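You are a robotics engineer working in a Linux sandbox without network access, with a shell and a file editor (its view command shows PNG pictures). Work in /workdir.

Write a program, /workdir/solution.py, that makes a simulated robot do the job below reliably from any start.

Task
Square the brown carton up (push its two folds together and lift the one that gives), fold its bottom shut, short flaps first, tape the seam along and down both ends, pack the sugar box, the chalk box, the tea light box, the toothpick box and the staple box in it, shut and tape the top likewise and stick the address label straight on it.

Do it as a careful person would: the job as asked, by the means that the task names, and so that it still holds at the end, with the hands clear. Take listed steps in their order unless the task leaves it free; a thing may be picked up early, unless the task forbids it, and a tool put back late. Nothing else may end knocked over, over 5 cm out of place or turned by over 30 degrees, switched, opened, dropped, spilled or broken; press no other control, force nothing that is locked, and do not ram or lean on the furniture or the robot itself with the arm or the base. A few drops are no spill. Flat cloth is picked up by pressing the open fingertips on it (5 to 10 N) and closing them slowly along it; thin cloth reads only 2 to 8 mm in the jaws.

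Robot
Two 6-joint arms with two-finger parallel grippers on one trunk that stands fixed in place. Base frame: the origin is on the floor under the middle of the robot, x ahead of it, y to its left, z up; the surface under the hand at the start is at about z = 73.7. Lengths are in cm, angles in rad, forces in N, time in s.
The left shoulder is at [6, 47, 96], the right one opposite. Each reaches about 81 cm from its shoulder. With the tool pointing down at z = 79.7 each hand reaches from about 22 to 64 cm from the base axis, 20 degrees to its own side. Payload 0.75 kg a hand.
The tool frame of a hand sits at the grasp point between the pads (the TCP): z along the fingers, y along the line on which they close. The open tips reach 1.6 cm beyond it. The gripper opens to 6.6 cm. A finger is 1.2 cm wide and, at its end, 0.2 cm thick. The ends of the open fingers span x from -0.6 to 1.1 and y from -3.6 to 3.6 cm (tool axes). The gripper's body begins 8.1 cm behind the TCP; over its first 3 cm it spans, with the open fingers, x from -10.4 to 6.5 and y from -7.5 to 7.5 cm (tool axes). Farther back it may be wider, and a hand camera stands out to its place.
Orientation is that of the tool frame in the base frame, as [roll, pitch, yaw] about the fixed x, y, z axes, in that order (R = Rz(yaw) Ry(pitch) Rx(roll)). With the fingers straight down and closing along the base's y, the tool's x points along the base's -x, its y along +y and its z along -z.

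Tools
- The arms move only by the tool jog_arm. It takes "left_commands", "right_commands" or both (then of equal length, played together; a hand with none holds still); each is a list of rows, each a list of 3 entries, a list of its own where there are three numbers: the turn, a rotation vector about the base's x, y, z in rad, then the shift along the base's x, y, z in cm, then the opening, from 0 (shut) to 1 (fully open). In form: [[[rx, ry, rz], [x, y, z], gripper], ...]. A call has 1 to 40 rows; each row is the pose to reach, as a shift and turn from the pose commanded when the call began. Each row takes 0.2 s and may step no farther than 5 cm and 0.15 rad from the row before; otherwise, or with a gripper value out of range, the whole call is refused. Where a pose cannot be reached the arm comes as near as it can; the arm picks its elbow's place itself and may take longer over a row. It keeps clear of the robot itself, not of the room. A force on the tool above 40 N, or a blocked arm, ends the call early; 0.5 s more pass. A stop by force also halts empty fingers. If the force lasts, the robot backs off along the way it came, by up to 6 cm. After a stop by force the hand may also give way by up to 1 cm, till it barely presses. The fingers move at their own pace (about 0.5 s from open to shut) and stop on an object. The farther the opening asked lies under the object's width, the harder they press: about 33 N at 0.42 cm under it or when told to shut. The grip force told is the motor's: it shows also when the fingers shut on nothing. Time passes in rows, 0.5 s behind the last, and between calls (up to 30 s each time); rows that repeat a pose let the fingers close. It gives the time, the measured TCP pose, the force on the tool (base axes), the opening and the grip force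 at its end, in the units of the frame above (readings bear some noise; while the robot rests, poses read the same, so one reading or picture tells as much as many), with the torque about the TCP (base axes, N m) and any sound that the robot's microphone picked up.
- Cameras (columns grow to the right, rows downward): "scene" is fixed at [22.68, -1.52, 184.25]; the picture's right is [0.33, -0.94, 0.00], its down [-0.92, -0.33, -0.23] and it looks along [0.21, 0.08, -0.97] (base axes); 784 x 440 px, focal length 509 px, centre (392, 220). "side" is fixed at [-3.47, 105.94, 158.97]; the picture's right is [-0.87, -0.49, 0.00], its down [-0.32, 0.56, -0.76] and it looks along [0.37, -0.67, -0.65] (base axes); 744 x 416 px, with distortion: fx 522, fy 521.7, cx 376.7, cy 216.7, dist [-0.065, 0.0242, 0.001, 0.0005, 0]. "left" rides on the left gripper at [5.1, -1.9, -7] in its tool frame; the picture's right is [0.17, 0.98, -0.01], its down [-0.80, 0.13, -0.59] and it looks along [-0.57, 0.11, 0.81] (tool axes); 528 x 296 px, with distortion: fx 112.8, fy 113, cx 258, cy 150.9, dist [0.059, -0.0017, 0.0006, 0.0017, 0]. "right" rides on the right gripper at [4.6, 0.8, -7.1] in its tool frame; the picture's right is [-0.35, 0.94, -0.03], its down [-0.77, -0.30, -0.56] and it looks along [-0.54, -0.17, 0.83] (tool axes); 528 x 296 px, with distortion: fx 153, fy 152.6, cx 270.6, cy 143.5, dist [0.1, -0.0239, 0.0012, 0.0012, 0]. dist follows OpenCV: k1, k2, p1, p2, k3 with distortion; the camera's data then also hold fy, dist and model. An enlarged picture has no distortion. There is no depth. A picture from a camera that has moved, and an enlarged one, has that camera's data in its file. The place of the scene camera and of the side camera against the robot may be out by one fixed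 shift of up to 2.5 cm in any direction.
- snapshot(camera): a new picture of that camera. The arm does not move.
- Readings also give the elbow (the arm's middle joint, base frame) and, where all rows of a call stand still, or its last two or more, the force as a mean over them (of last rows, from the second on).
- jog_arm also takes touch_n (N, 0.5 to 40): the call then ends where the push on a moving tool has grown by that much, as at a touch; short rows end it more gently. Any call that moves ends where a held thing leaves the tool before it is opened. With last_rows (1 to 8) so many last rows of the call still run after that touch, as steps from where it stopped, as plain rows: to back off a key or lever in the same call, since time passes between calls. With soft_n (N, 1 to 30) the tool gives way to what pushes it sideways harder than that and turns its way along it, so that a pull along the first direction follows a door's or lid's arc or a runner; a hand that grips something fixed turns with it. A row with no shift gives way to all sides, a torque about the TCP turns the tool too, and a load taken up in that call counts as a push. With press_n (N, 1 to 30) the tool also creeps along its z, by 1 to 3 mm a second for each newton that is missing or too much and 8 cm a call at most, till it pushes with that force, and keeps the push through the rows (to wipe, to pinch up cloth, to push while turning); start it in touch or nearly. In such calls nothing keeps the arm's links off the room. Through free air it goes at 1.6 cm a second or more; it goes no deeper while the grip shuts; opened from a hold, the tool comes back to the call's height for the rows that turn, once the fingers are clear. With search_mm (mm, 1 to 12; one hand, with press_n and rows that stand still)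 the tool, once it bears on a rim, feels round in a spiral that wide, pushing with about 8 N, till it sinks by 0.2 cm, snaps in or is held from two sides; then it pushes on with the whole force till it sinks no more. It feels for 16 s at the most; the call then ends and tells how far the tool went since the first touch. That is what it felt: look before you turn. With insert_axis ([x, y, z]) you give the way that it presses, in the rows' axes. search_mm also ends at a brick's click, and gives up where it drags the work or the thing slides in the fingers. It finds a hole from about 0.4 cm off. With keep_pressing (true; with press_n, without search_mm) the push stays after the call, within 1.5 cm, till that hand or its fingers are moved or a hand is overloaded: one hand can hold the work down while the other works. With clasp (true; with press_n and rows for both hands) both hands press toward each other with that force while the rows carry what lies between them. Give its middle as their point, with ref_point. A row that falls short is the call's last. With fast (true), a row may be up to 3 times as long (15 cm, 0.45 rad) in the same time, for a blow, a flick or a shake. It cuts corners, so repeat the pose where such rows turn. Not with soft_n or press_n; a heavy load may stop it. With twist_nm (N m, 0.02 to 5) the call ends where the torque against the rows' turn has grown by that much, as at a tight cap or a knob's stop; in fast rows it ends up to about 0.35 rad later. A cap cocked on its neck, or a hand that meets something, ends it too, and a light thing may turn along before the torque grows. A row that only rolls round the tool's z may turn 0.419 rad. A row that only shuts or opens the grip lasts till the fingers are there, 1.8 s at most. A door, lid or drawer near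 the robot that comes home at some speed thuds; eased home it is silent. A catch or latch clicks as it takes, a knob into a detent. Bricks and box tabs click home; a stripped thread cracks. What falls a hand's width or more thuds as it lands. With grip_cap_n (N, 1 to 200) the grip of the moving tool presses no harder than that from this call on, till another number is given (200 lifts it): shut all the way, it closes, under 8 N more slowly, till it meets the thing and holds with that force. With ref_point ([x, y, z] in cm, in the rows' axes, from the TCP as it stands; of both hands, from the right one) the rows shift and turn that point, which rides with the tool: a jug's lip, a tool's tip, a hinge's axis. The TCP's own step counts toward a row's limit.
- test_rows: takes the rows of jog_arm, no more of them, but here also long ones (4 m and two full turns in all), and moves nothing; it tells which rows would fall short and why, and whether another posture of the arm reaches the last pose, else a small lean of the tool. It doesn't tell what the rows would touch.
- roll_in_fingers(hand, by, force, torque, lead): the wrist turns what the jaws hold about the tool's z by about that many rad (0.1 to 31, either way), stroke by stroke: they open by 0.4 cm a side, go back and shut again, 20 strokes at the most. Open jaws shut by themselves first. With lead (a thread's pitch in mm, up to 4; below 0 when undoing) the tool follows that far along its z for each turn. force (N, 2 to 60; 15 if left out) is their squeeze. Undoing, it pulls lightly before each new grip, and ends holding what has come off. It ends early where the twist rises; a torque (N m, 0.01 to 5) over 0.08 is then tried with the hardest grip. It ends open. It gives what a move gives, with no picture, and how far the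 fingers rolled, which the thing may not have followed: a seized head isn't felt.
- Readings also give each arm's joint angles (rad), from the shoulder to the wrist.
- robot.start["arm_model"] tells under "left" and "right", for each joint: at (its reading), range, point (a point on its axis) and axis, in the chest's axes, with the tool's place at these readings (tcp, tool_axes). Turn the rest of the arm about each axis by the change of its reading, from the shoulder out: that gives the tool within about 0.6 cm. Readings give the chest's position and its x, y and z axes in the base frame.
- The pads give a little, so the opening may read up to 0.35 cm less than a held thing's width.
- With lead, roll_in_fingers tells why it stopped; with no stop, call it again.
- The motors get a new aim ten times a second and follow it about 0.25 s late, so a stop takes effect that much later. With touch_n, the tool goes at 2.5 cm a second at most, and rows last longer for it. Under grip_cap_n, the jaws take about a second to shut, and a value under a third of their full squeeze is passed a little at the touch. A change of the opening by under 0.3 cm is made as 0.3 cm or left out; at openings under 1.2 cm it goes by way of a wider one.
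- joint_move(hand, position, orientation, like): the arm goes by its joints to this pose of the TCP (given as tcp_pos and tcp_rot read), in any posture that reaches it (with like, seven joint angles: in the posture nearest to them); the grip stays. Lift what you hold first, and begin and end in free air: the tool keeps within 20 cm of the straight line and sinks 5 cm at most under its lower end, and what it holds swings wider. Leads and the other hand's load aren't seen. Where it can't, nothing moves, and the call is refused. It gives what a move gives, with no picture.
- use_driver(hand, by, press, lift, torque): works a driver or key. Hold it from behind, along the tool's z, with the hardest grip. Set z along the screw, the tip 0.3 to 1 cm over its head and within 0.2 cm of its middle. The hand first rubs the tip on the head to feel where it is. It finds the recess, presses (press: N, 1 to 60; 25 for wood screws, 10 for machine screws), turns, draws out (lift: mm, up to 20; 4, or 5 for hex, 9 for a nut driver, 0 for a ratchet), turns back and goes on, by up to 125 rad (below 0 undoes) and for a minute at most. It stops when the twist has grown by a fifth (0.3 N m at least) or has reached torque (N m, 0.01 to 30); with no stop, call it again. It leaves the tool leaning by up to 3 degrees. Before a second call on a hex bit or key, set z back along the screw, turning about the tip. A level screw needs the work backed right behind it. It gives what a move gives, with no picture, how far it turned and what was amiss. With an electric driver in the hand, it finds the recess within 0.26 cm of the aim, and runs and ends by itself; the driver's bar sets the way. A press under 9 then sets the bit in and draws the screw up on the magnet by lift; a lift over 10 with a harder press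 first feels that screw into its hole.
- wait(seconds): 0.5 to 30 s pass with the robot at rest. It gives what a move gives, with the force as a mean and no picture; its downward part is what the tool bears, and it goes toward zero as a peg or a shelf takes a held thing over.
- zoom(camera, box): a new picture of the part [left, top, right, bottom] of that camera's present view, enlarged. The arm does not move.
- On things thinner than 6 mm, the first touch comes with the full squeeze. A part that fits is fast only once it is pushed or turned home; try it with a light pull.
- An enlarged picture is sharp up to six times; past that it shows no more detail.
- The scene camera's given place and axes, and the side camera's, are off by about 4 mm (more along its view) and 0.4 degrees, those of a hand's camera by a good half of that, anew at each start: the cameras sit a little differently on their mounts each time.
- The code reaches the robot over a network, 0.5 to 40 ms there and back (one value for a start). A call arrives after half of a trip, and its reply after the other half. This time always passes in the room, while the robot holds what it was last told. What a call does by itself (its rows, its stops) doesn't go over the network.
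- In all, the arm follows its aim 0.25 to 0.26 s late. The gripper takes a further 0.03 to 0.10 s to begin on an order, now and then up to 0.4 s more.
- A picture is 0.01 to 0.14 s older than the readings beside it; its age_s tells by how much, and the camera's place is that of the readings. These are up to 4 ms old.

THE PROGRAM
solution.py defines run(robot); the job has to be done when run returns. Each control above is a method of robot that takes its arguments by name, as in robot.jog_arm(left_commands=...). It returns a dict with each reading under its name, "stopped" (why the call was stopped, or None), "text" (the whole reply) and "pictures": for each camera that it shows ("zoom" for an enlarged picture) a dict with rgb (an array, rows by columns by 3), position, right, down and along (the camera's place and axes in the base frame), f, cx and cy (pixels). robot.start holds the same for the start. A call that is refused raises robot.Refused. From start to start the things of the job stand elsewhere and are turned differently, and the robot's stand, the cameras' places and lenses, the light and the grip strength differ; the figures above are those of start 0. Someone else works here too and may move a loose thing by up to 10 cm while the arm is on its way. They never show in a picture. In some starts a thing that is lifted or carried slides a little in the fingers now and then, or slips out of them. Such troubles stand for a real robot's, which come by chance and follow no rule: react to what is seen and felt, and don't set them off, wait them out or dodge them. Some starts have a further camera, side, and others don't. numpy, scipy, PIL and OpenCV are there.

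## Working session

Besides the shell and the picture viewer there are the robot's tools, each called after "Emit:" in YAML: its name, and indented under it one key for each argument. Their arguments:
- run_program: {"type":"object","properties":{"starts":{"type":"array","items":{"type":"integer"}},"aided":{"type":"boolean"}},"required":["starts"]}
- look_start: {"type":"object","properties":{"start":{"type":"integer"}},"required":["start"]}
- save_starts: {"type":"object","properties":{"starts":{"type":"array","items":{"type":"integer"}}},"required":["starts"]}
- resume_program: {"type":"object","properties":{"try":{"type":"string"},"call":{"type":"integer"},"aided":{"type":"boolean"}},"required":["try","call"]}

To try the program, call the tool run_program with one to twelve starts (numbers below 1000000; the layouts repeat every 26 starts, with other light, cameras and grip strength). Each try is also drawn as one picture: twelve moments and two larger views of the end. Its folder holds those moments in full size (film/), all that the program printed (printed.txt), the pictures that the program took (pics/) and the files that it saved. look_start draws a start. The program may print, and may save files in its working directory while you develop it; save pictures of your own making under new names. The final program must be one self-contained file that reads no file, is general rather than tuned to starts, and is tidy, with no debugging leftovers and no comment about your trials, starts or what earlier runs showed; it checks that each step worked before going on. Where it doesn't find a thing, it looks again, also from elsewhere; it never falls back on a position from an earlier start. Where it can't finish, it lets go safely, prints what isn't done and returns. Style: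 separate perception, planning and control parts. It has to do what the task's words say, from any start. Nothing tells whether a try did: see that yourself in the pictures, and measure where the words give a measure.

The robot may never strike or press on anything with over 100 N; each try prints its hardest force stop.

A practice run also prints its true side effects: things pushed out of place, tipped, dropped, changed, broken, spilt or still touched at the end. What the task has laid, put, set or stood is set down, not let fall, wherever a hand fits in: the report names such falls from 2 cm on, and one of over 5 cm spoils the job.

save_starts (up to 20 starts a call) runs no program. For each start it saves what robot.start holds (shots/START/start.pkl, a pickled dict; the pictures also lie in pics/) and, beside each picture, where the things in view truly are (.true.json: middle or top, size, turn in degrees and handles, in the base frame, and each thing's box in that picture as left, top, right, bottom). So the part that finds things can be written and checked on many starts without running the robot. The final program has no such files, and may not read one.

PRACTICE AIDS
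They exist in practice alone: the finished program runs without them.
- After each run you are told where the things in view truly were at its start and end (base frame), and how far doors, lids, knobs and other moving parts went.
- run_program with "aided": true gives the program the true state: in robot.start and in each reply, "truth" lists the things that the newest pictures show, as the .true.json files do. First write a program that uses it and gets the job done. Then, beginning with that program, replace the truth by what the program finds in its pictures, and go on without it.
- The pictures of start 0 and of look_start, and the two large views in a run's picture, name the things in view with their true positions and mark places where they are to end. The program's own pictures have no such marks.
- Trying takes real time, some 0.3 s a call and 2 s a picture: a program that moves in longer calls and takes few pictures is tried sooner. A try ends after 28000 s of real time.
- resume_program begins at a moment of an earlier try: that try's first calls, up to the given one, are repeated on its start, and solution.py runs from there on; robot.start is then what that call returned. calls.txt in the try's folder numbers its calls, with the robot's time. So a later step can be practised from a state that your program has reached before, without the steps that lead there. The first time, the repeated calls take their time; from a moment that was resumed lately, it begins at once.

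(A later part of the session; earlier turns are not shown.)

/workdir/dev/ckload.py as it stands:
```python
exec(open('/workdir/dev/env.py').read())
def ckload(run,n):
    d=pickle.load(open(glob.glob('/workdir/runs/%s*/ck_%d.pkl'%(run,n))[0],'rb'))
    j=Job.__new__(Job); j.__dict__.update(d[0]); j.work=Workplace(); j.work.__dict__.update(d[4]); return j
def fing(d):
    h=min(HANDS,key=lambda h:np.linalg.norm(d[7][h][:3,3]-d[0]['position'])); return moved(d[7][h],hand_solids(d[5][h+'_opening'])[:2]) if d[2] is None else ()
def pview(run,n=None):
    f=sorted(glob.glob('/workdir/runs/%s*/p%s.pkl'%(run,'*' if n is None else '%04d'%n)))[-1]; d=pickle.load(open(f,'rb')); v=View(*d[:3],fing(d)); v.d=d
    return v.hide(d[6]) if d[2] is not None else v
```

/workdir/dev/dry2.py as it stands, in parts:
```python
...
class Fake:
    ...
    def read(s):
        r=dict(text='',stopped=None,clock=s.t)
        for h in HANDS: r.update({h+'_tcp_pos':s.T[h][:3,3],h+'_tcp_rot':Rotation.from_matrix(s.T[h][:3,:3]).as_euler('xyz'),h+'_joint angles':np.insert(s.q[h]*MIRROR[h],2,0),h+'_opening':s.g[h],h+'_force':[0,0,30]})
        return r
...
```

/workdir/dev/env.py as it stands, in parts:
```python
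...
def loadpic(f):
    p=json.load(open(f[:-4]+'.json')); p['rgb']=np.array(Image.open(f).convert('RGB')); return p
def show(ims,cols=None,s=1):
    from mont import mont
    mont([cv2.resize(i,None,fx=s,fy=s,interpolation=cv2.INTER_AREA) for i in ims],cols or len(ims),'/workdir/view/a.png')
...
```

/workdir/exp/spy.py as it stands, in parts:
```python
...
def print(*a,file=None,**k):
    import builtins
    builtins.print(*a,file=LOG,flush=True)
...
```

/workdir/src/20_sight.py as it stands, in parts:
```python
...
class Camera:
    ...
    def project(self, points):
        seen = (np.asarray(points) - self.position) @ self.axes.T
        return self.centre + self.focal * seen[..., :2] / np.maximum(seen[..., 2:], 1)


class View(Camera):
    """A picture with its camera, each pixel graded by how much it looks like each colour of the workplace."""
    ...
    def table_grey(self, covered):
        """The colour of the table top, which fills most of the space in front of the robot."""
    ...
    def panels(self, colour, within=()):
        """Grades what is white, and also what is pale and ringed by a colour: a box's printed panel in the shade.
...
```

```bash
cd /workdir && cat src/30_plan.py src/15_things.py
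```

```text
# ====================================================================================================
# Planning
# ====================================================================================================

DOWN = tool_axes(-Z, X)
TUCKED = np.array([-0.35, 1.7])  # shoulder and elbow with the hand held high and near
LIFTING_TORQUE, HOLDING_TORQUE, SINKING_TORQUE = 10.5, 11.0, 11.3  # N m at the shoulder

# For each kind of work on the upright carton: the x, y and yaw at which both hands reach it best, how far it may be
# shifted from there, and the room that its middle should have to the table's edge.
BENCHES = {"upending": ((35, 0, 0), (2, 0), 4), "folding the bottom": ((36.8, 1, 45), (6.5, -6.5), 6),
           "packing": ((38.2, 0.5, 48), (3, 2.2), 6.5), "folding the top": ((38.1, -0.3, 48), (5, -5.2), 6),
           "labelling": ((41, 6, 53), (3, 0), 9)}


class Workplace:
    """What is known of the things on the table."""

    def __init__(self):
        self.table, self.top, self.sign, self.feeder, self.carton = None, None, [], [], []
        self.boxes, self.gun, self.label = {}, None, None

    def solids(self, *without):
        if self.table is None:
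            return [PLATFORM, block((15, 100), 90, (60, 83))]
        parts = {name: [apply(T, box_corners(name))] for name, T in self.boxes.items()}
        parts.update(table=[block((15, 100), 90, (self.table - 5, self.table))], platform=[PLATFORM, *ARM_MOUNTS], sign=self.sign,
                     feeder=self.feeder, carton=self.carton, gun=[] if self.gun is None else moved(self.gun, GUN_BLOCKS))
        return [solid for name, solids in parts.items() if name not in without for solid in solids]

    def bears(self, solids):
        return not (outline_mask(solids) > self.top).any()

    def bench(self, name, height=0.0):
        """The carton's pose for a kind of work, as far inside the table's edge as need be and may be."""
        (x, y, yaw), way, room = BENCHES[name]
        edge = cv2.convexHull(PLAN[self.top > 0].astype(np.float32))
        spots = np.linspace((0, 0), way, 11) + (x, y)
        spot = next((spot for spot in spots if cv2.pointPolygonTest(edge, spot, True) > room), spots[-1])
        return place(*spot, self.table + height, yaw)


def lattice(solids, spacing=1.8):
    """Points that fill six-sided solids."""
    points = []
    for solid in solids:
        grid = solid.reshape(2, 2, 2, 3)
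        for axis in range(3):
            a, b = np.moveaxis(grid, axis, 0)
            grid = np.linspace(a, b, int(np.linalg.norm(b - a, axis=-1).max() / spacing) + 2, axis=axis)
        points.append(grid.reshape(-1, 3))
    return np.vstack(points)


def distance(points, blocks):
    """The least distance from points to blocks, below zero inside of them."""
    least = np.inf
    for corners in blocks:
        edges = corners[[4, 2, 1]] - corners[0]
        out = np.abs((points - corners.mean(axis=0)) @ unit(edges).T) - np.linalg.norm(edges, axis=1) / 2
        least = min(least, np.min(np.linalg.norm(np.maximum(out, 0), axis=1) + np.minimum(out.max(axis=1), 0)))
    return least


@lru_cache(maxsize=None)
def hand_points(gap):
    return lattice(hand_solids(gap))


def clearance(poses, gap, blocks, load=()):
    points = np.vstack([hand_points(gap), *load])
    return distance(np.vstack([apply(T, points) for T in poses]), blocks)


def off_platform(T, gap, pivot):
    """A pose tilted about a point of the tool or shifted, if need be, till the hand is clear of the robot's platform."""
    options = (option for step in range(13)
               for option in (at(apply(T, pivot), rot(Y, step) @ T[:3, :3], pivot), pose(0.14 * step * X) @ T))
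    return next((T for T in options if clearance([T], gap, [PLATFORM]) > 0.55), T)


def reachable(hand, poses, burden=(0.0, TIP), margin=0.08, torque=LIFTING_TORQUE):
    return best_margin(hand, poses) > margin and all(shoulder_torque(hand, inverse(hand, T), burden) < torque for T in poses)


def handy(hand, T):
    """Whether a pose is well within reach."""
    return reachable(hand, [T]) and inverse(hand, T)[2] > 0.6


def first(options, missing):
    for option in options:
        return option
    raise Halt(missing)


def joint_steps(hand, corners):
    """Postures, a row's step apart, along straight lines through the joints' space."""
    steps, legs = [corners[0]], []
    for a, b in zip(corners, corners[1:]):
        if a[4] * b[4] < 0:  # the other joints rest while the wrist passes through straight
            straight, bend = a + (b - a) * a[4] / (a[4] - b[4]), 0.15 * np.sign(a[4]) * np.eye(6)[4]
            legs += [(a, straight + bend), (straight + bend, straight - bend)]
            a = straight - bend
        legs.append((a, b))
    for a, b in legs:
        eighths = [forward(hand, q)[0] for q in np.linspace(a, b, 9)]
        rows = max(np.abs(b - a).max() / 0.16, 8 * max(travel_time(A, B, 20, 32) for A, B in zip(eighths, eighths[1:])) / 0.2)
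        steps += list(np.linspace(a, b, int(np.ceil(rows)) + 1)[1:])
    return steps


def route(hand, start, path, gap, blocks, load=()):
    """Postures that lead clear of the blocks to the beginning of a path, in a posture that can follow it."""
    if best_margin(hand, path) == -np.inf:
        raise Halt(f"the {hand} hand cannot reach {path[-1][:3, 3].round()}")
    goal = max(postures(hand, path[0]),
               key=lambda q: joint_margins(hand, path, q).clip(max=0.15).sum() + 0.01 * (q[4] * start[4] > 0))
    ways = []
    for tuck in (0, 0.12, 0.25, 0.5, 1):
        steps = joint_steps(hand, [start, *(np.r_[q[0], q[1:3] + tuck * (TUCKED - q[1:3]), q[3:]] for q in (start, goal)), goal])
        poses = [forward(hand, q)[0] for q in steps]
        rooms = [clearance([T], gap, blocks, load) for T in poses]
        needs = [min(4, *(rooms[end] - 0.3 + 0.25 * apart(T, poses[end]) for end in (0, -1))) for T in poses]
        ways.append((min(np.subtract(rooms, needs)), steps))
        if ways[-1][0] >= 0:
            break
    return max(ways, key=lambda way: way[0])[1]


def way_out(hand, T, gap, blocks):
    """A short path back along the fingers and up into free air."""
    paths = [[backed(T, back), raised(backed(T, back), up)] for up, back in product((2, 7, 12, 17), (5, 2, 0))]
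    paths = [path for path in paths if best_margin(hand, path) > -0.03 and clearance(path, gap, [PLATFORM]) > 0]
    return max(paths, key=lambda path: min(2, clearance(path[1:], gap, blocks)), default=[T])


def parked(hand):
    return at([10, SIDE[hand] * 76, 106], tool_axes(-Z, SIDE[hand] * Y))


def viewpoints(hand, target, blocks, count=8):
    """Poses, as unlike one another as may be, from which a hand's camera sees a target."""
    options = []
    for bearing, tilt, span, roll in product(range(0, 360, 45), (22, 48), (17, 28), range(0, 360, 45)):
        R = rot(Z, bearing) @ rot(Y, tilt) @ DOWN @ rot(Z, roll)
        T = pose(target - span * R[:, 2], R @ rot(Y, 12))
        q = inverse(hand, T)
        if q is not None and joint_margins(hand, [T], q).min() > 0.25 and np.abs(q[3:]).max() < 2 \
                and clearance([T], FULL_OPENING, blocks) > 6:
            options.append((q * [3, 2, 2, 1, 1.5, 0.5], T))
    chosen = [first(options, f"the {hand} hand has no view of the carton")]
    while len(chosen) < count:
        chosen.append(max(options, key=lambda option: min(np.linalg.norm(option[0] - q) for q, _ in chosen)))
    return [T for _, T in sorted(chosen, key=lambda option: option[0][5])]


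def backed(T, by):
    return T @ pose(-by * Z)


def raised(T, by):
    return pose(by * Z) @ T


BOX_PITCHES = (0, 15, -15, 30, -30, 42, 52)


def box_grip(name, along, depth, pitch, roll=0):
    """The tool's pose in a box's frame, holding it across its width."""
    height = BOXES[name][0][2]
    tips = max(height - depth, 0.55 + 3.3 * abs(sin(roll)) + 0.85 * abs(sin(pitch)))
    return at([along, 0, tips - height / 2], rot(X, roll) @ rot(Y, -pitch) @ DOWN)


def box_grasps(work, name, pitches, along=0.0):
    """The ways, best first, in which the left hand can take a box: the tool's pose, and that in the held box's frame."""
    box, (_, width, height) = work.boxes[name], BOXES[name][0]
    rolls = (0, 7, -7) if np.linalg.norm((box[:3, 3] - SHOULDER["left"])[:2]) > 58 else (0, 7, -7, 14, -14, 20, -20)
    for roll, pitch, depth in product(rolls, pitches, (2.1, 1.4)):
        if (3.3 + width / 2) * abs(sin(roll)) < height - 1.3:
            poses = [box @ place(0, 0, 0, flip) @ box_grip(name, along, depth, pitch, roll) for flip in (0, 180)]
            for T in sorted(poses, key=lambda T: T[:3, 0] @ (T[:3, 3] - SHOULDER["left"])):
                path = [backed(T, 6), T, raised(T, 5)]
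                if reachable("left", path) and clearance(path[:2], FULL_OPENING, work.solids(name)) > 0.3 \
                        and clearance(path, FULL_OPENING, [PLATFORM]) > 1.3:
                    yield T, box_grip(name, along, depth, pitch)


def needed_room(flat):
    """Where the carton and the hands on it need the table free."""
    return [apply(flat, block((-6, 6), (17, 29.5), (0, 10))), apply(pose(flat[2, 3] * Z), block((18, 55), (-20, 17), (0, 10)))]


def free_spot(work, name, hold, room):
    """The nearest place out of the way, and well within reach if may be, where a held box can be set down; None if there is none."""
    box, corners, others = work.boxes[name], box_corners(name), work.solids(name, "table")
    finger_room = [apply(T, block(2.5, 5.2, 2)) for other, T in work.boxes.items() if other != name]
    spots = sorted(product(range(27, 70, 2), range(21, 70, 2)), key=lambda spot: np.linalg.norm(spot - box[:2, 3]))
    points, bench = lattice([corners]), work.bench("packing")
    for (reach, spacing), (x, y), turn in product(((52, 3), (52, 1.2), (60, 1.2), (66, 1.2)), spots,
                                                  (0, 30, -30, 60, -60, 90, -90)):
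        outward = np.array([x, y]) - SHOULDER["left"][:2]
        spot = place(x, y, box[2, 3], heading(outward) + turn)
        if np.linalg.norm(outward) < reach and apart(spot, bench) > 24 \
                and all(distance(apply(spot, points), solids) > gap
                        for solids, gap in ((room, 1), (others, spacing), (finger_room, 0))) \
                and work.bears([apply(spot, corners + 1.5 * np.sign(corners))]) \
                and reachable("left", [spot @ hold, backed(spot @ hold, 6)]) \
                and clearance([spot @ hold], FULL_OPENING, others) > 1:
            return spot
    return None


def hooking(pitch):
    """A slanting hand with its fingertips just behind and below an edge."""
    return at([0.9 * np.tan(np.radians(pitch + 16)) + 0.3, 0, -0.9], rot(Y, -pitch) @ DOWN, [1.1, 0, 1.6])


def raking(work, name):
    """A path on which the left fingers reach over a box that lies too far off and draw it nearer, or None."""
    box, (length, width, height) = work.boxes[name], BOXES[name][0]
    outward = heading(box[:3, 3] - SHOULDER["left"])
    sides = sorted(range(0, 360, 90), key=lambda side: abs(wrap(heading(box[:3, 0]) + side - outward)))[:2]
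    for margin, side, pitch in product((0.03, 0.0, -0.06), sides, range(20, 60, 5)):
        edge = box @ place(0, 0, height / 2, side) @ pose((width if side % 180 else length) / 2 * X)
        nearer = -unit(edge[:3, 0] + 0.5 * rot(Z, outward) @ X)
        path = [pose(far * nearer + up * Z) @ edge @ hooking(pitch - 1.3 * far)
                for far, up in ((0, 4), (0, 0), (3, 0), (6, 0), (9, 0), (8, 6))]
        if reachable("left", path, margin=margin, torque=SINKING_TORQUE) \
                and clearance(path[:2], 3.0, work.solids(name, "table")) > 0.3:
            return path
    return None


def dragging(work, name, near):
    """A path on which the shut left fingers press on a box that lies too near or too far off, and drag it into better reach."""
    box, (length, width, height), others = work.boxes[name], BOXES[name][0], work.solids(name, "table")
    outward, points = 0 if near else heading(box[:3, 3] - SHOULDER["left"]), lattice([apply(box, box_corners(name))])
    ways = [rot(Z, outward + bearing) @ (X if near else -X) for bearing in sorted(range(-75, 76, 15), key=abs)]
    way = max(ways, key=lambda way: min(1.5, *(distance(points + far * way, others) for far in (2.5, 5))))
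    top = min(apply(box, block(length / 2 - 1.6, width / 2 - 1.7, (height / 2,) * 2)), key=lambda spot: -spot @ ways[0])
    top, pitches = (box[:3, 3] + [-0.6, 0, height / 2], (-10, -20, -30)) if near else (top, range(15, 60, 5))
    for margin, bearing, pitch, roll in product((0.05, -0.04), (0, -20, 20, -40), pitches, (0, 45, -45)):
        path = [at(top + far * way + up * Z, rot(Z, outward + bearing) @ rot(Y, pitch * (0.04 * far - 1)) @ DOWN @ rot(Z, roll))
                for far, up in ((0, 4), (0, 0.5), (5, 0.5), (5, 5))]
        if reachable("left", path, margin=margin, torque=SINKING_TORQUE) and clearance(path, 0.0, work.solids(name)) > 0.8:
            return path
    raise Halt(f"the {name} is out of reach")


FOLD_FINGER = {"left": TIP, "right": TIP - 3.3 * Y}
FOLD_GAP = {"left": 0.0, "right": FULL_OPENING}


def fold_arc(flat, angle):
    """How far the upper wall has come when the carton is open by an angle."""
    return 2 * HALF_WIDTH * ((1 - cos(angle)) * flat[:3, 1] + sin(angle) * Z)


def centring(flat):
    """The shift that brings the opened carton between the arms."""
    return -np.clip(flat[1, 3] + 7, 0, 12) * flat[:3, 1]


def on_fold(hand, flat, start, angle):
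    """The pose of a hand that began at start on its fold, with the carton opened by an angle."""
    late = np.clip((angle - 30) / 60, 0, 1)
    by = min(late, 0.25) * Z if hand == "left" else fold_arc(flat, angle) - 0.52 * Z
    turn = rot(flat[:3, 0], -SIDE[hand] * 16 * min(1, 1.5 * late))
    return at(apply(start, FOLD_FINGER[hand]) + by + late * centring(flat), turn @ start[:3, :3], FOLD_FINGER[hand])


def on_upper_wall(flat):
    """The left hand on the middle of the square carton's upper wall."""
    poses = (flat @ at([0, 8.3, 2 * (HALF_WIDTH + BOARD)], rot(X, -35) @ rot(Y, -pitch) @ DOWN) for pitch in range(0, 51, 5))
    return first((T for T in poses if handy("left", raised(T, 2))), "the opened carton is out of reach")


def beside_fold(hand, flat):
    """The pose of a hand with its fingertip on the table at its fold of the flat carton."""
    lean = -27 if hand == "left" else 15
    poses = (flat @ at(SIDE[hand] * 17.3 * Y, rot(X, lean) @ rot(Y, -pitch) @ DOWN, FOLD_FINGER[hand])
             for pitch in sorted(range(-20, 51, 5), key=abs))
    return first((T for T in poses if all(handy(hand, on_fold(hand, flat, T, angle)) for angle in (2, 45, 90))),
                 f"the carton's {hand} fold is out of reach")


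def swung(hand, T, by, held=TIP):
    """A pose turned about the arm's first joint alone, which keeps its height, till a point of the tool has gone so far that way."""
    angle = by @ by / (np.cross(Z, apply(T, held) - SHOULDER[hand]) @ by)
    return pose(SHOULDER[hand], rz(angle)) @ pose(-SHOULDER[hand]) @ T


def off_fold(hand, flat, start):
    """The pose from which a hand comes to its fold: by a swing of the arm, unless the fold lies along that."""
    away = SIDE[hand] * 1.6 * flat[:3, 1]
    swing = swung(hand, start, away, FOLD_FINGER[hand])
    return swing if apart(swing, start) < 4 else pose(away) @ start


def strongest_push(left, right):
    """The force between two fingertips up to which both arms, with their soft first joints, still follow their commands."""
    levers = np.cross(Z, [left - SHOULDER["left"], right - SHOULDER["right"]])
    give = np.minimum(0.118, 6.9 / np.linalg.norm(levers, axis=1))
    return np.min(100 * JOINT_STIFFNESS[0] * give / np.abs(levers @ unit(left - right)))


def fold_starts(flat, gun, room=0.5):
    """Both hands' poses at places on the folds where they can push hard and keep clear of the tape gun; None if it is in the way."""
    places = sorted(product((0, -1.6, 1.6, -3.1, 3.1), repeat=2),
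                    key=lambda along: abs(along[0] - along[1]) + abs(sum(along)) / 4)
    forces = [strongest_push(*apply(flat, [[left, 17.8, 0], [right, -17.8, 0]])) for left, right in places]
    for (left, right), force in zip(places, forces):
        if force > min(18, max(forces) - 0.5):
            start = beside_fold("right", flat @ pose(right * X))
            path = [raised(off_fold("right", flat, start), up) for up in (0, 3, 6)] + [start, raised(start, 3)]
            if clearance(path, FULL_OPENING, moved(gun, GUN_BLOCKS)) > room:
                return {"left": beside_fold("left", flat @ pose(left * X)), "right": start}
    return None


def lying(ground, foot=0.0, turned=0, up=0.0):
    """The carton's frame over its place on the table, as it is turned from lying on a long wall to standing."""
    return ground @ pose(((HALF_WIDTH + BOARD) * cos(turned) + foot * sin(turned) + up) * Z, rot(Y, turned - 90))


def flap_grip(hand, pitch, splay=0.0, along=3.0):
    """A hand holding its short flap, in the carton's frame."""
    s = SIDE[hand]
    return pose([0, s * HALF_LENGTH, SHORT_HINGE], rot(X, -s * splay)) @ at([along, s * BOARD / 2, 4.8], rot(Y, pitch) @ DOWN)


def upending(hand, tube, middle, foot):
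    """A hand's path to its short flap of the lying carton, and on till the carton stands over the middle place."""
    for splay in (0, 8, 15, 22):
        turning = [lying(blend(tube, middle, share), foot, 90 * share, 2) @ flap_grip(hand, 38, splay + (15 - splay) * share)
                   for share in np.linspace(0, 1, 7)]
        grip = raised(turning[0], -2)
        approach = [raised(backed(grip, 6), 3), backed(grip, 6), grip]
        if reachable(hand, approach + turning, margin=0.05):
            return approach, turning + [raised(turning[-1], -1.5)]
    raise Halt(f"the lying carton is out of the {hand} hand's reach")


def short_flap_push(hand, angle):
    s, radius = SIDE[hand], np.interp(angle, [25, 70], [5.4, 5.0])
    R = rot(Y, np.interp(angle, [40, 100], [-18, 0])) @ rot(X, -s * np.interp(angle, [0, 40, 90, 135], [12, 20, 20, 6]))
    return at(apply(pose([0, s * HALF_LENGTH, SHORT_HINGE], rot(X, s * angle)), [0, s * BOARD, radius]),
              R @ tool_axes(-Z, [cos(35), s * sin(35), 0]))


def spanning(x, up):
    """The open right hand with a fingertip on each short flap."""
    return at([x, 0.95, 3.3 + up], rot(Y, np.interp(up, [3, 8], [0, -15])) @ rot(X, 16) @ DOWN)


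def far_flap_grip(tilt, angle, back=0.0, up=0.0):
    """The left hand holding the far long flap by its end. As the flap comes down, a tilt keeps the wrist over the platform."""
    corner = pose([BOARD / 2, 7.8, 5.8], rot(Z, np.interp(angle, [0, 30, 75], [6, 0, -tilt * (1 + back / 4)])))
    return pose([HALF_WIDTH, 0, LONG_HINGE + up], rot(Y, -angle)) @ corner @ at(back * Y, tool_axes([0, -cos(15), -sin(15)], -Z))


def near_flap_push(angle):
    """The open right hand astride the near long flap, with the outer finger against it."""
    lean, radius = np.interp(angle, [-70, -18, 10, 65], [42, 18, 18, 35]), np.interp(angle, [-76, -56], [9.5, 5.6])
    R = rot(Z, -45) @ tool_axes([0, sin(lean), -cos(lean)], -Z)
    return at(apply(pose([-HALF_WIDTH, 7.2, LONG_HINGE], rot(Y, angle)), [-BOARD / 2, 0, radius]), R,
              [-0.6, -3.3 * np.sign(R[0, 1]), 1.6])


def pivoting(hand, ground, x, z, out, pitch=14, lean=30):
    """A shut hand with its fingertips at an end wall of the carton, which stands over a place on the table."""
    s = SIDE[hand]
    return ground @ at([x, s * (HALF_LENGTH + BOARD + 0.2 + out), z], rot(Y, -pitch) @ rot(X, -s * lean) @ DOWN)


def pivoting_pitch(hand, ground):
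    """The least pitch with which a hand reaches well down along its end wall."""
    return max((14, 22, 30, 38),
               key=lambda pitch: min(0.15, best_margin(hand, [pivoting(hand, ground, -5, z, 3, pitch) for z in (22, 16, 11)])))


def bench_room(work):
    """Where the carton is turned over and folded."""
    return [block((18, 55), (-17, 17), (work.table, work.table + 10)), *round_bench(work, 6)]


def sliding(work, hand, carton, goal, heights=(-1, 2.5)):
    """A hand's path down to its end wall, in eight steps along with the carton to the goal, and up again."""
    def path(z, pitch, lean):
        steps = [(0, 11, 4), (0, z, 2), *((share, z, -0.4) for share in np.linspace(0, 1, 9)), (1, z, 2), (1, 11, 4)]
        return [pivoting(hand, blend(carton, goal, share), 0, z, out, pitch, lean) for share, z, out in steps]

    paths = (path(z, pitch, lean) for z, lean, pitch in product(heights, (38, 28, 18, 12), (10, 0, 20, 30, -15, 40, 50)))
    return first((path for path in paths if reachable(hand, path) and clearance(path, 0.0, work.solids("carton")) > 1
                  and clearance(path[:2], 0.0, work.carton) > 1), f"the {hand} hand cannot get at the carton's end")


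def round_bench(work, margin):
    """What the carton takes up where its bottom is folded, with a margin beside its walls."""
    return moved(work.bench("folding the bottom"), [block(8 + margin, 11, (0, 10)), block(8, 11 + margin, (0, 10))])


# ====================================================================================================
# The things of the job
# ====================================================================================================

# Boxes have their frame in their middle, x along their length.
BOXES = {"sugar box": ((10.5, 5.0, 3.6), "orange"), "tea light box": ((8.2, 4.2, 3.4), "red"),
         "toothpick box": ((7.0, 4.8, 3.4), "yellow"), "chalk box": ((8.8, 5.2, 2.2), "green"),
         "staple box": ((6.6, 4.0, 2.6), "blue")}

# The tape gun has its frame in the handle's middle, x toward the roller and z away from the side plate.
GUN_HEIGHT, GUN_MIDDLE, ROLLER, ROLLER_RADIUS = 2.9, pose([9.35, 1.75, 0]), np.array([23.55, -3.35, 0.0]), 1.15
GUN_BOSS = np.array([13.0, 2.5, 2.4])
GUN_HANDLE, GUN_ROLL = block((-6, 6.9), 1.05, 1.6), drum(GUN_BOSS, 5.5, (-2.4, 2.4))
GUN_HUB, GUN_ROLLER = drum(GUN_BOSS, 3.75, (2.4,)), drum(ROLLER, ROLLER_RADIUS, (-2.6, 2.6))
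GUN_PLATE = np.array([[x, y, -2.75] for x, y in ((6, -1.2), (6, 1.2), (13, 5.5), (24, -2.3), (24, -4.4))])
GUN_BLOCKS = [block((-6, 6), 1.1, 1.6), block((6, 8), 1.3, 2.9), block((18, 24.7), (-4.5, 1), 2.9),
              *(apply(place(*GUN_BOSS[:2], 0, yaw), block(5.4, 2.2, 2.9)) for yaw in range(0, 180, 45))]

# The label's frame is in its middle, x from its free end into the feeder.
LABEL, LABEL_HEIGHT, FEEDER = block(5.7, 3.8, 0.0), 7.55, block((-2.6, 7.7), 6.3, (-7.5, -0.1))
LABEL_END = block((-5.7, -2.6), 3.8, (-0.4, 0.1))

# The carton's frame is in its middle, y along the seam and z toward the flaps that are being worked on.
HALF_WIDTH, HALF_LENGTH, LONG_HINGE, SHORT_HINGE, FLAP, BOARD = 7.5, 10.5, 5.05, 4.65, 7.6, 0.4
LID = LONG_HINGE + BOARD / 2
OPEN, FOLDED, SHUT = (0, -8, 0, -8), (50, 85, 50, 85), (90, 90, 90, 90)  # angles of the four flaps
FLAT_CARTON = block(12.7, 17.8, (0.0, 1.3))
FLAT_LAYERS = [block(12.7, (-3, 17.8), (0, 0.4)), block(12.3, (-17.8, -3), (0.25, 0.65)),
               block(12.3, (3, 17.8), (0.6, 1.0)), block(12.7, (-17.8, 3), (0.9, 1.3))]

# The gripper's rail, body, bracket, camera and wrist in the tool frame, and the platform that the arms stand on.
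HAND_BODY = [block(1.8, 7.5, (-10, -7.6)), block(3.2, 4, (-10, -7.6)), block((-10.6, 1.5), 2.5, (-14, -10)),
             block((3.9, 6.8), 2.7, (-9, -6.7)), block(3, 3, (-23, -14))]
PLATFORM = block((-20, 17.5), 62, (60, 83.6))
ARM_MOUNTS = [block(9.5, 9.5, (-12.4, 4)) + SHOULDER[hand] for hand in HANDS]


def hand_solids(gap):
    finger = block(1, (0, 1), (-7.6, 1.6)) * np.tile([[3.3, 3.0, 1], [0.85, 0.25, 1]], (4, 1)) + [0.25, gap / 2, 0]
    return [finger, finger * [1, -1, 1], *HAND_BODY]


def arm_solids(hand, q, gap):
    T, elbow, wrist = forward(hand, q)
    links = [apply(pose(elbow, tool_axes(end - elbow, rz(q[0]) @ Y)), block(3.5, 3, (-3, 32))) for end in (SHOULDER[hand], wrist)]
    return moved(T, hand_solids(gap)) + links


def box_corners(name):
    return block(*np.array(BOXES[name][0]) / 2)


def carton_panels(upper=(0, 0, 0, 0), lower=True, shear=0.0):
    """Walls and flaps of the opened carton. upper: how far the flaps at +x, +y, -x and -y are folded in, in degrees."""
    panels = []
    for side, angle in enumerate(upper):
        out, half, hinge = (HALF_LENGTH, HALF_WIDTH, SHORT_HINGE) if side % 2 else (HALF_WIDTH, HALF_LENGTH, LONG_HINGE)
        wall = block((out, out + BOARD), half + BOARD / 2, (-hinge - FLAP * lower, hinge))
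        flap = apply(pose([out, 0, hinge], ry(-np.radians(angle))), block((0, BOARD), half - 0.3, (0, FLAP)))
        panels += [panel @ rz(side * np.pi / 2).T @ [[cos(shear), sin(shear), 0], [0, 1, 0], [0, 0, 1]] for panel in (wall, flap)]
    return panels
```

```bash
cd /workdir && cat dev/env.py | head -60; cat > /tmp/a.py <<'E'
exec(open('/workdir/dev/ckload.py').read())
ims=[]
for n in (9,15,17,20,23,30,32,35,38,41):
    v=pview('152_start1055',n)
    print(n,v.shape,v.position.round(1))
v=pview('152_start1055',9)
for k,t in v.d[3].items(): print(k,t if len(str(t))<200 else str(t)[:200])
p=v.project([51.5,45.1,75]).astype(int); print(p)
im=v.rgb[max(0,p[1]-110):p[1]+110,max(0,p[0]-130):p[0]+130].astype(np.uint8)
g=(v.tinge['green'][max(0,p[1]-110):p[1]+110,max(0,p[0]-130):p[0]+130,None]*np.ones(3)*255).astype(np.uint8)
w=(v.panels('green')[max(0,p[1]-110):p[1]+110,max(0,p[0]-130):p[0]+130,None]*np.ones(3)*255).astype(np.uint8)
show([im,g,w],3,1.5)
E
python3 /tmp/a.py
```

```text
import os,sys,glob,pickle,json
sys.path.insert(0,'/workdir/dev'); import geo
from layouts import truth
from PIL import Image
for f in sorted(glob.glob('/workdir/src/[0-4]*.py')): exec(compile(open(f).read(),f,'exec'))
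exec(compile(''.join(open(f).read() for f in sorted(glob.glob('/workdir/src/[5-9]*.py'))),'50_job','exec'))
np.set_printoptions(precision=2,suppress=True,linewidth=200)
G=globals()
def Hrel(rel,al=3): return inv(pose([al,0,0.3],tool_axes([cos(rel),0,-sin(rel)],-X)))
def loadpic(f):
    p=json.load(open(f[:-4]+'.json')); p['rgb']=np.array(Image.open(f).convert('RGB')); return p
def show(ims,cols=None,s=1):
    from mont import mont
    mont([cv2.resize(i,None,fx=s,fy=s,interpolation=cv2.INTER_AREA) for i in ims],cols or len(ims),'/workdir/view/a.png')
def draw(v,solids,im=None,col=(0,255,0)):
    im=(255*(v.rgb/255)**.75).astype('u1') if im is None else im
    for s in solids: cv2.polylines(im,[cv2.convexHull(np.round(v.project(s)*16).astype(np.int32))],True,col,1,cv2.LINE_AA,4)
    return im
os.system('rm -f /workdir/view/a.png')
def crop(v,im,p,w=250,h=200):
    c=v.project(np.array(p)).astype(int); return cv2.getRectSubPix(im,(2*w,2*h),(float(c[0]),float(c[1])))
9 (955, 1432) [ 55.8   5.6 182.4]
15 (955, 1432) [ 55.8   5.6 182.4]
17 (296, 528) [ 33.3  44.  110.8]
20 (296, 528) [ 33.4  14.2 110.9]
23 (296, 528) [ 32.5 -43.3 111.7]
30 (955, 1432) [ 55.8   5.6 182.4]
32 (296, 528) [ 33.4  44.  110.9]
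35 (296, 528) [ 33.4  14.2 110.8]
38 (296, 528) [ 32.5 -43.4 111.4]
41 (296, 528) [ 32.4 -13.2 111.7]
brown carton {'name': 'brown carton', 'centre': [43.0, 25.5, 73.3], 'size': [21.0, 10.1, 0.4], 'yaw': -85.0, 'tilt': 0, 'foot_top_z': [73.1, 73.5]}
sugar box {'name': 'sugar box', 'centre': [26.9, 59.3, 74.9], 'size': [10.5, 5.0, 3.6], 'yaw': -95.0, 'tilt': 0, 'foot_top_z': [73.1, 76.7]}
brown carton inside {'name': 'brown carton inside', 'top': [38.6, 25.1, 81.0], 'size': [19.8, 13.8], 'yaw': -85.0}
chalk box {'name': 'chalk box', 'centre': [51.5, 45.1, 74.2], 'size': [8.8, 5.2, 2.2], 'yaw': -98.0, 'tilt': 0, 'foot_top_z': [73.1, 75.3]}
tea light box {'name': 'tea light box', 'centre': [28.4, 46.0, 74.8], 'size': [8.2, 4.2, 3.4], 'yaw': -94.0, 'tilt': 0, 'foot_top_z': [73.1, 76.5]}
toothpick box {'name': 'toothpick box', 'centre': [37.6, 54.4, 74.8], 'size': [7.0, 4.8, 3.4], 'yaw': -74.0, 'tilt': 0, 'foot_top_z': [73.1, 76.5]}
staple box {'name': 'staple box', 'centre': [24.7, 34.6, 74.4], 'size': [6.6, 4.0, 2.6], 'yaw': 108.0, 'tilt': 0, 'foot_top_z': [73.1, 75.7]}
address label {'name': 'address label', 'centre': [44.2, -26.7, 80.7], 'size': [7.6, 11.4, 0.0], 'yaw': -90.0, 'tilt': 0, 'foot_top_z': [80.6, 80.7]}
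brown carton back bottom flap {'name': 'brown carton back bottom flap', 'centre': [35.5, 9.8, 74.2], 'handles': [[32.8, 6.1, 74.2]], 'moves': 'turns', 'axis': [0.09, -1.0, 0.0], 'pivot': [39.3, 10.1, 74.2], 'now': 0.0, 'shut_open'
brown carton back wall {'name': 'brown carton back wall', 'centre': [44.3, 10.6, 74.2], 'moves': 'turns', 'axis': [-1.0, -0.09, 0.0], 'pivot': [45.2, 0.1, 74.0], 'now': 178.0, 'shut_open': [90.0, 0.0]}
brown carton front bottom flap {'name': 'brown carton front bottom flap', 'centre': [34.2, 24.7, 73.3], 'handles': [[30.9, 27.9, 73.3]], 'moves': 'turns', 'axis': [-0.09, 1.0, 0.0], 'pivot': [38.0, 25.1, 73.3], 'now': 0.0, 'shut_op
brown carton left bottom flap {'name': 'brown carton left bottom flap', 'centre': [34.3, 27.8, 74.0], 'handles': [[31.5, 25.1, 74.1]], 'moves': 'turns', 'axis': [0.09, -1.0, 0.03], 'pivot': [38.1, 28.1, 74.0], 'now': 0.0, 'shut_op
red tape gun {'name': 'red tape gun', 'centre': [49.5, -9.5, 76.0], 'size': [30.7, 12.5, 5.8], 'yaw': 9.0, 'tilt': 0, 'foot_top_z': [73.1, 78.9], 'handles': [[40.6, -12.7, 76.0]]}
brown carton back top flap {'name': 'brown carton back top flap', 'centre': [53.2, 11.3, 74.2], 'handles': [[56.1, 11.6, 74.2]], 'moves': 'turns', 'axis': [-0.09, 1.0, 0.0], 'pivot': [49.4, 11.0, 74.2], 'now': 0.0, 'shut_open':
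brown carton left wall {'name': 'brown carton left wall', 'centre': [42.8, 28.5, 74.0], 'moves': 'turns', 'axis': [-1.0, -0.09, 0.0], 'pivot': [43.4, 21.0, 74.1], 'now': 2.0, 'shut_open': [90.0, 0.0]}
brown carton left top flap {'name': 'brown carton left top flap', 'centre': [51.2, 29.2, 74.0], 'handles': [[54.2, 29.5, 74.0]], 'moves': 'turns', 'axis': [-0.09, 1.0, -0.03], 'pivot': [47.4, 28.9, 74.0], 'now': 0.0, 'shut_open
[1028  317]
```

View /workdir/view/a.png

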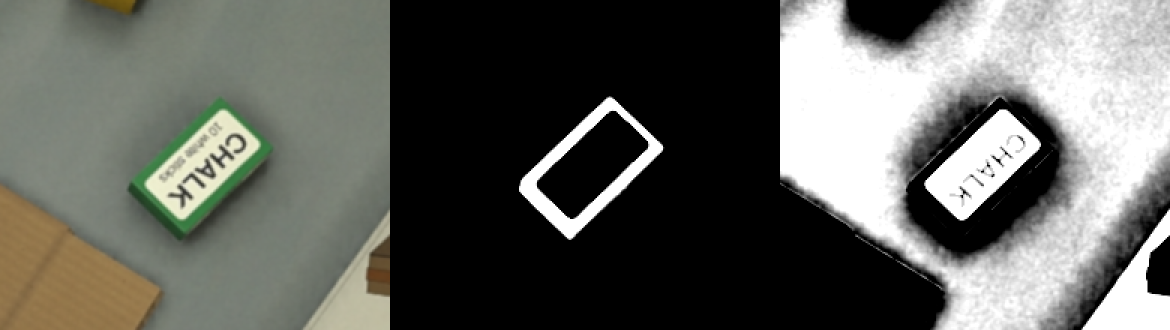

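```bash
cd /workdir && cat > /tmp/a.py <<'E'
exec(open('/workdir/dev/ckload.py').read())
v=pview('152_start1055',9)
print(v.grey)
p=loadpic('/workdir/runs/152_start1055/pics/000_scene.png'); v0=View(p); print(v0.grey)
im=v0.rgb.astype(np.uint8).copy()
cv2.polylines(im,[np.round(v0.project(np.array([[28,-55,74],[70,-55,74],[70,55,74],[28,55,74.]]))).astype(np.int32)],True,(255,0,0))
w=(np.dstack([v0.colour['white'],v0.colour['table'],v0.colour['dark']])*255).astype(np.uint8)
show([im,w],2,0.8)
E
python3 /tmp/a.py; cat runs/152_start1055/printed.txt
```

```text
[85.55 89.65 82.32]
[85.55 89.65 82.32]
```

View /workdir/view/a.png

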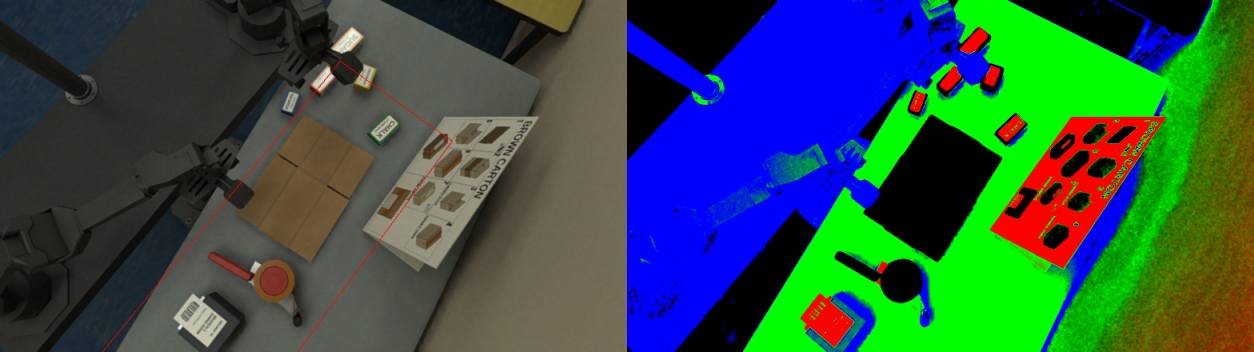

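```bash
cd /workdir && cat > /tmp/a.py <<'E'
exec(open('/workdir/dev/ckload.py').read())
v=pview('152_start1055',9)
print(v.table_grey(np.zeros(v.shape)))
p=loadpic('/workdir/runs/152_start1055/pics/000_scene.png'); v0=View(p)
for pt in ([51.5,53,74],[45,50,74],[60,0,74],[35,-5,74],[55,-30,74],[35,-45,74]):
    a=v.project(np.array(pt,float)).astype(int); b=v0.project(np.array(pt,float)).astype(int)
    try: print(pt,v.rgb[a[1],a[0]],v0.rgb[b[1],b[0]])
    except Exception as e: print(pt,e)
im=v.rgb.astype(np.uint8).copy()
w=(np.dstack([v.colour['white'],v.colour['table'],v.colour['dark']])*255).astype(np.uint8)
show([im,w],2,0.45)
E
python3 /tmp/a.py; cat runs/152_start1055/log.txt | tail -20
```

```text
[119.37 125.44 115.54]
[51.5, 53, 74] [123.15 129.55 118.58] [89.1  94.54 85.74]
[45, 50, 74] [121.38 127.73 115.3 ] [87.34 90.79 83.3 ]
[60, 0, 74] [121.73 127.04 115.96] [86.71 91.17 84.11]
[35, -5, 74] [135.75 141.8  132.8 ] [85.54 88.55 81.72]
[55, -30, 74] [74.65 78.6  71.25] [56.   58.51 51.98]
[35, -45, 74] [125.11 132.02 121.15] [94.69 99.84 91.47]
#3 l [ 10.1  76.2 106.2] e [0.1 0.2 0.2] F [ 0 -4 -3] o 6.6 r [ 10.2 -76.2 106.1] e [ 0.2 -0.2  0.1] F [ 1 -4  1] o 6.6 |  C[43.  25.5 73.3] -85 0
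#16 l [ 37.7  44.9 102.3] e [-0.1 -0.1 -0.1] F [0 0 2] o 6.6 | lw2 C[43.  25.5 73.3] -85 0
#18 l [  9.8  76.  106.1] e [-0.2  0.   0.1] F [-1  0 -3] o 6.6 |  C[43.  25.5 73.3] -85 0
#19 l [ 37.7  15.1 102.4] e [-0.   0.1  0. ] F [-4  4 -3] o 6.6 | lw2 C[43.  25.5 73.3] -85 0
#21 l [ 10.   75.9 105.8] e [ 0.  -0.1 -0.2] F [1 4 2] o 6.6 |  C[43.  25.5 73.3] -85 0
#22 r [ 37.7 -44.8 102.5] e [-0.1  0.2  0.1] F [0 0 2] o 6.6 |  C[43.  25.5 73.3] -85 0
#24 r [ 10.1 -75.8 106.1] e [0.1 0.2 0.1] F [-1 -1 -2] o 6.6 |  C[43.  25.5 73.3] -85 0
#31 l [ 37.7  44.8 102.4] e [-0.  -0.2  0. ] F [0 0 2] o 6.6 | lw2 C[43.  25.5 73.3] -85 0
#33 l [ 10.   76.1 106. ] e [ 0.   0.1 -0. ] F [ 0  1 -3] o 6.6 |  C[43.  25.5 73.3] -85 0
#34 l [ 37.7  15.1 102.4] e [-0.   0.1 -0. ] F [-4  4 -3] o 6.6 | lw2 C[43.  25.5 73.3] -85 0
#36 l [ 10.   75.7 106.1] e [-0.  -0.3  0.1] F [1 5 2] o 6.6 |  C[43.  25.5 73.3] -85 0
#37 r [ 37.6 -44.9 102.2] e [-0.2  0.1 -0.2] F [0 0 1] o 6.6 |  C[43.  25.5 73.3] -85 0
#39 r [ 10.  -75.9 106.1] e [0.  0.1 0.1] F [ 0 -2 -1] o 6.6 |  C[43.  25.5 73.3] -85 0
#40 r [ 37.5 -14.7 102.5] e [-0.2  0.3  0.1] F [-4 -3 -2] o 6.6 |  C[43.  25.5 73.3] -85 0
#42 r [ 10.  -76.  105.8] e [ 0.   0.  -0.2] F [ 0 -4  2] o 6.6 |  C[43.  25.5 73.3] -85 0
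FAIL [('steps', 2821), ('calibrate', 2549), ('survey', 1759), ('seek_boxes', 1742), ('seek', 1734), ('first', 811)] <run_path>.Halt: the chalk box is nowhere to be seen
```

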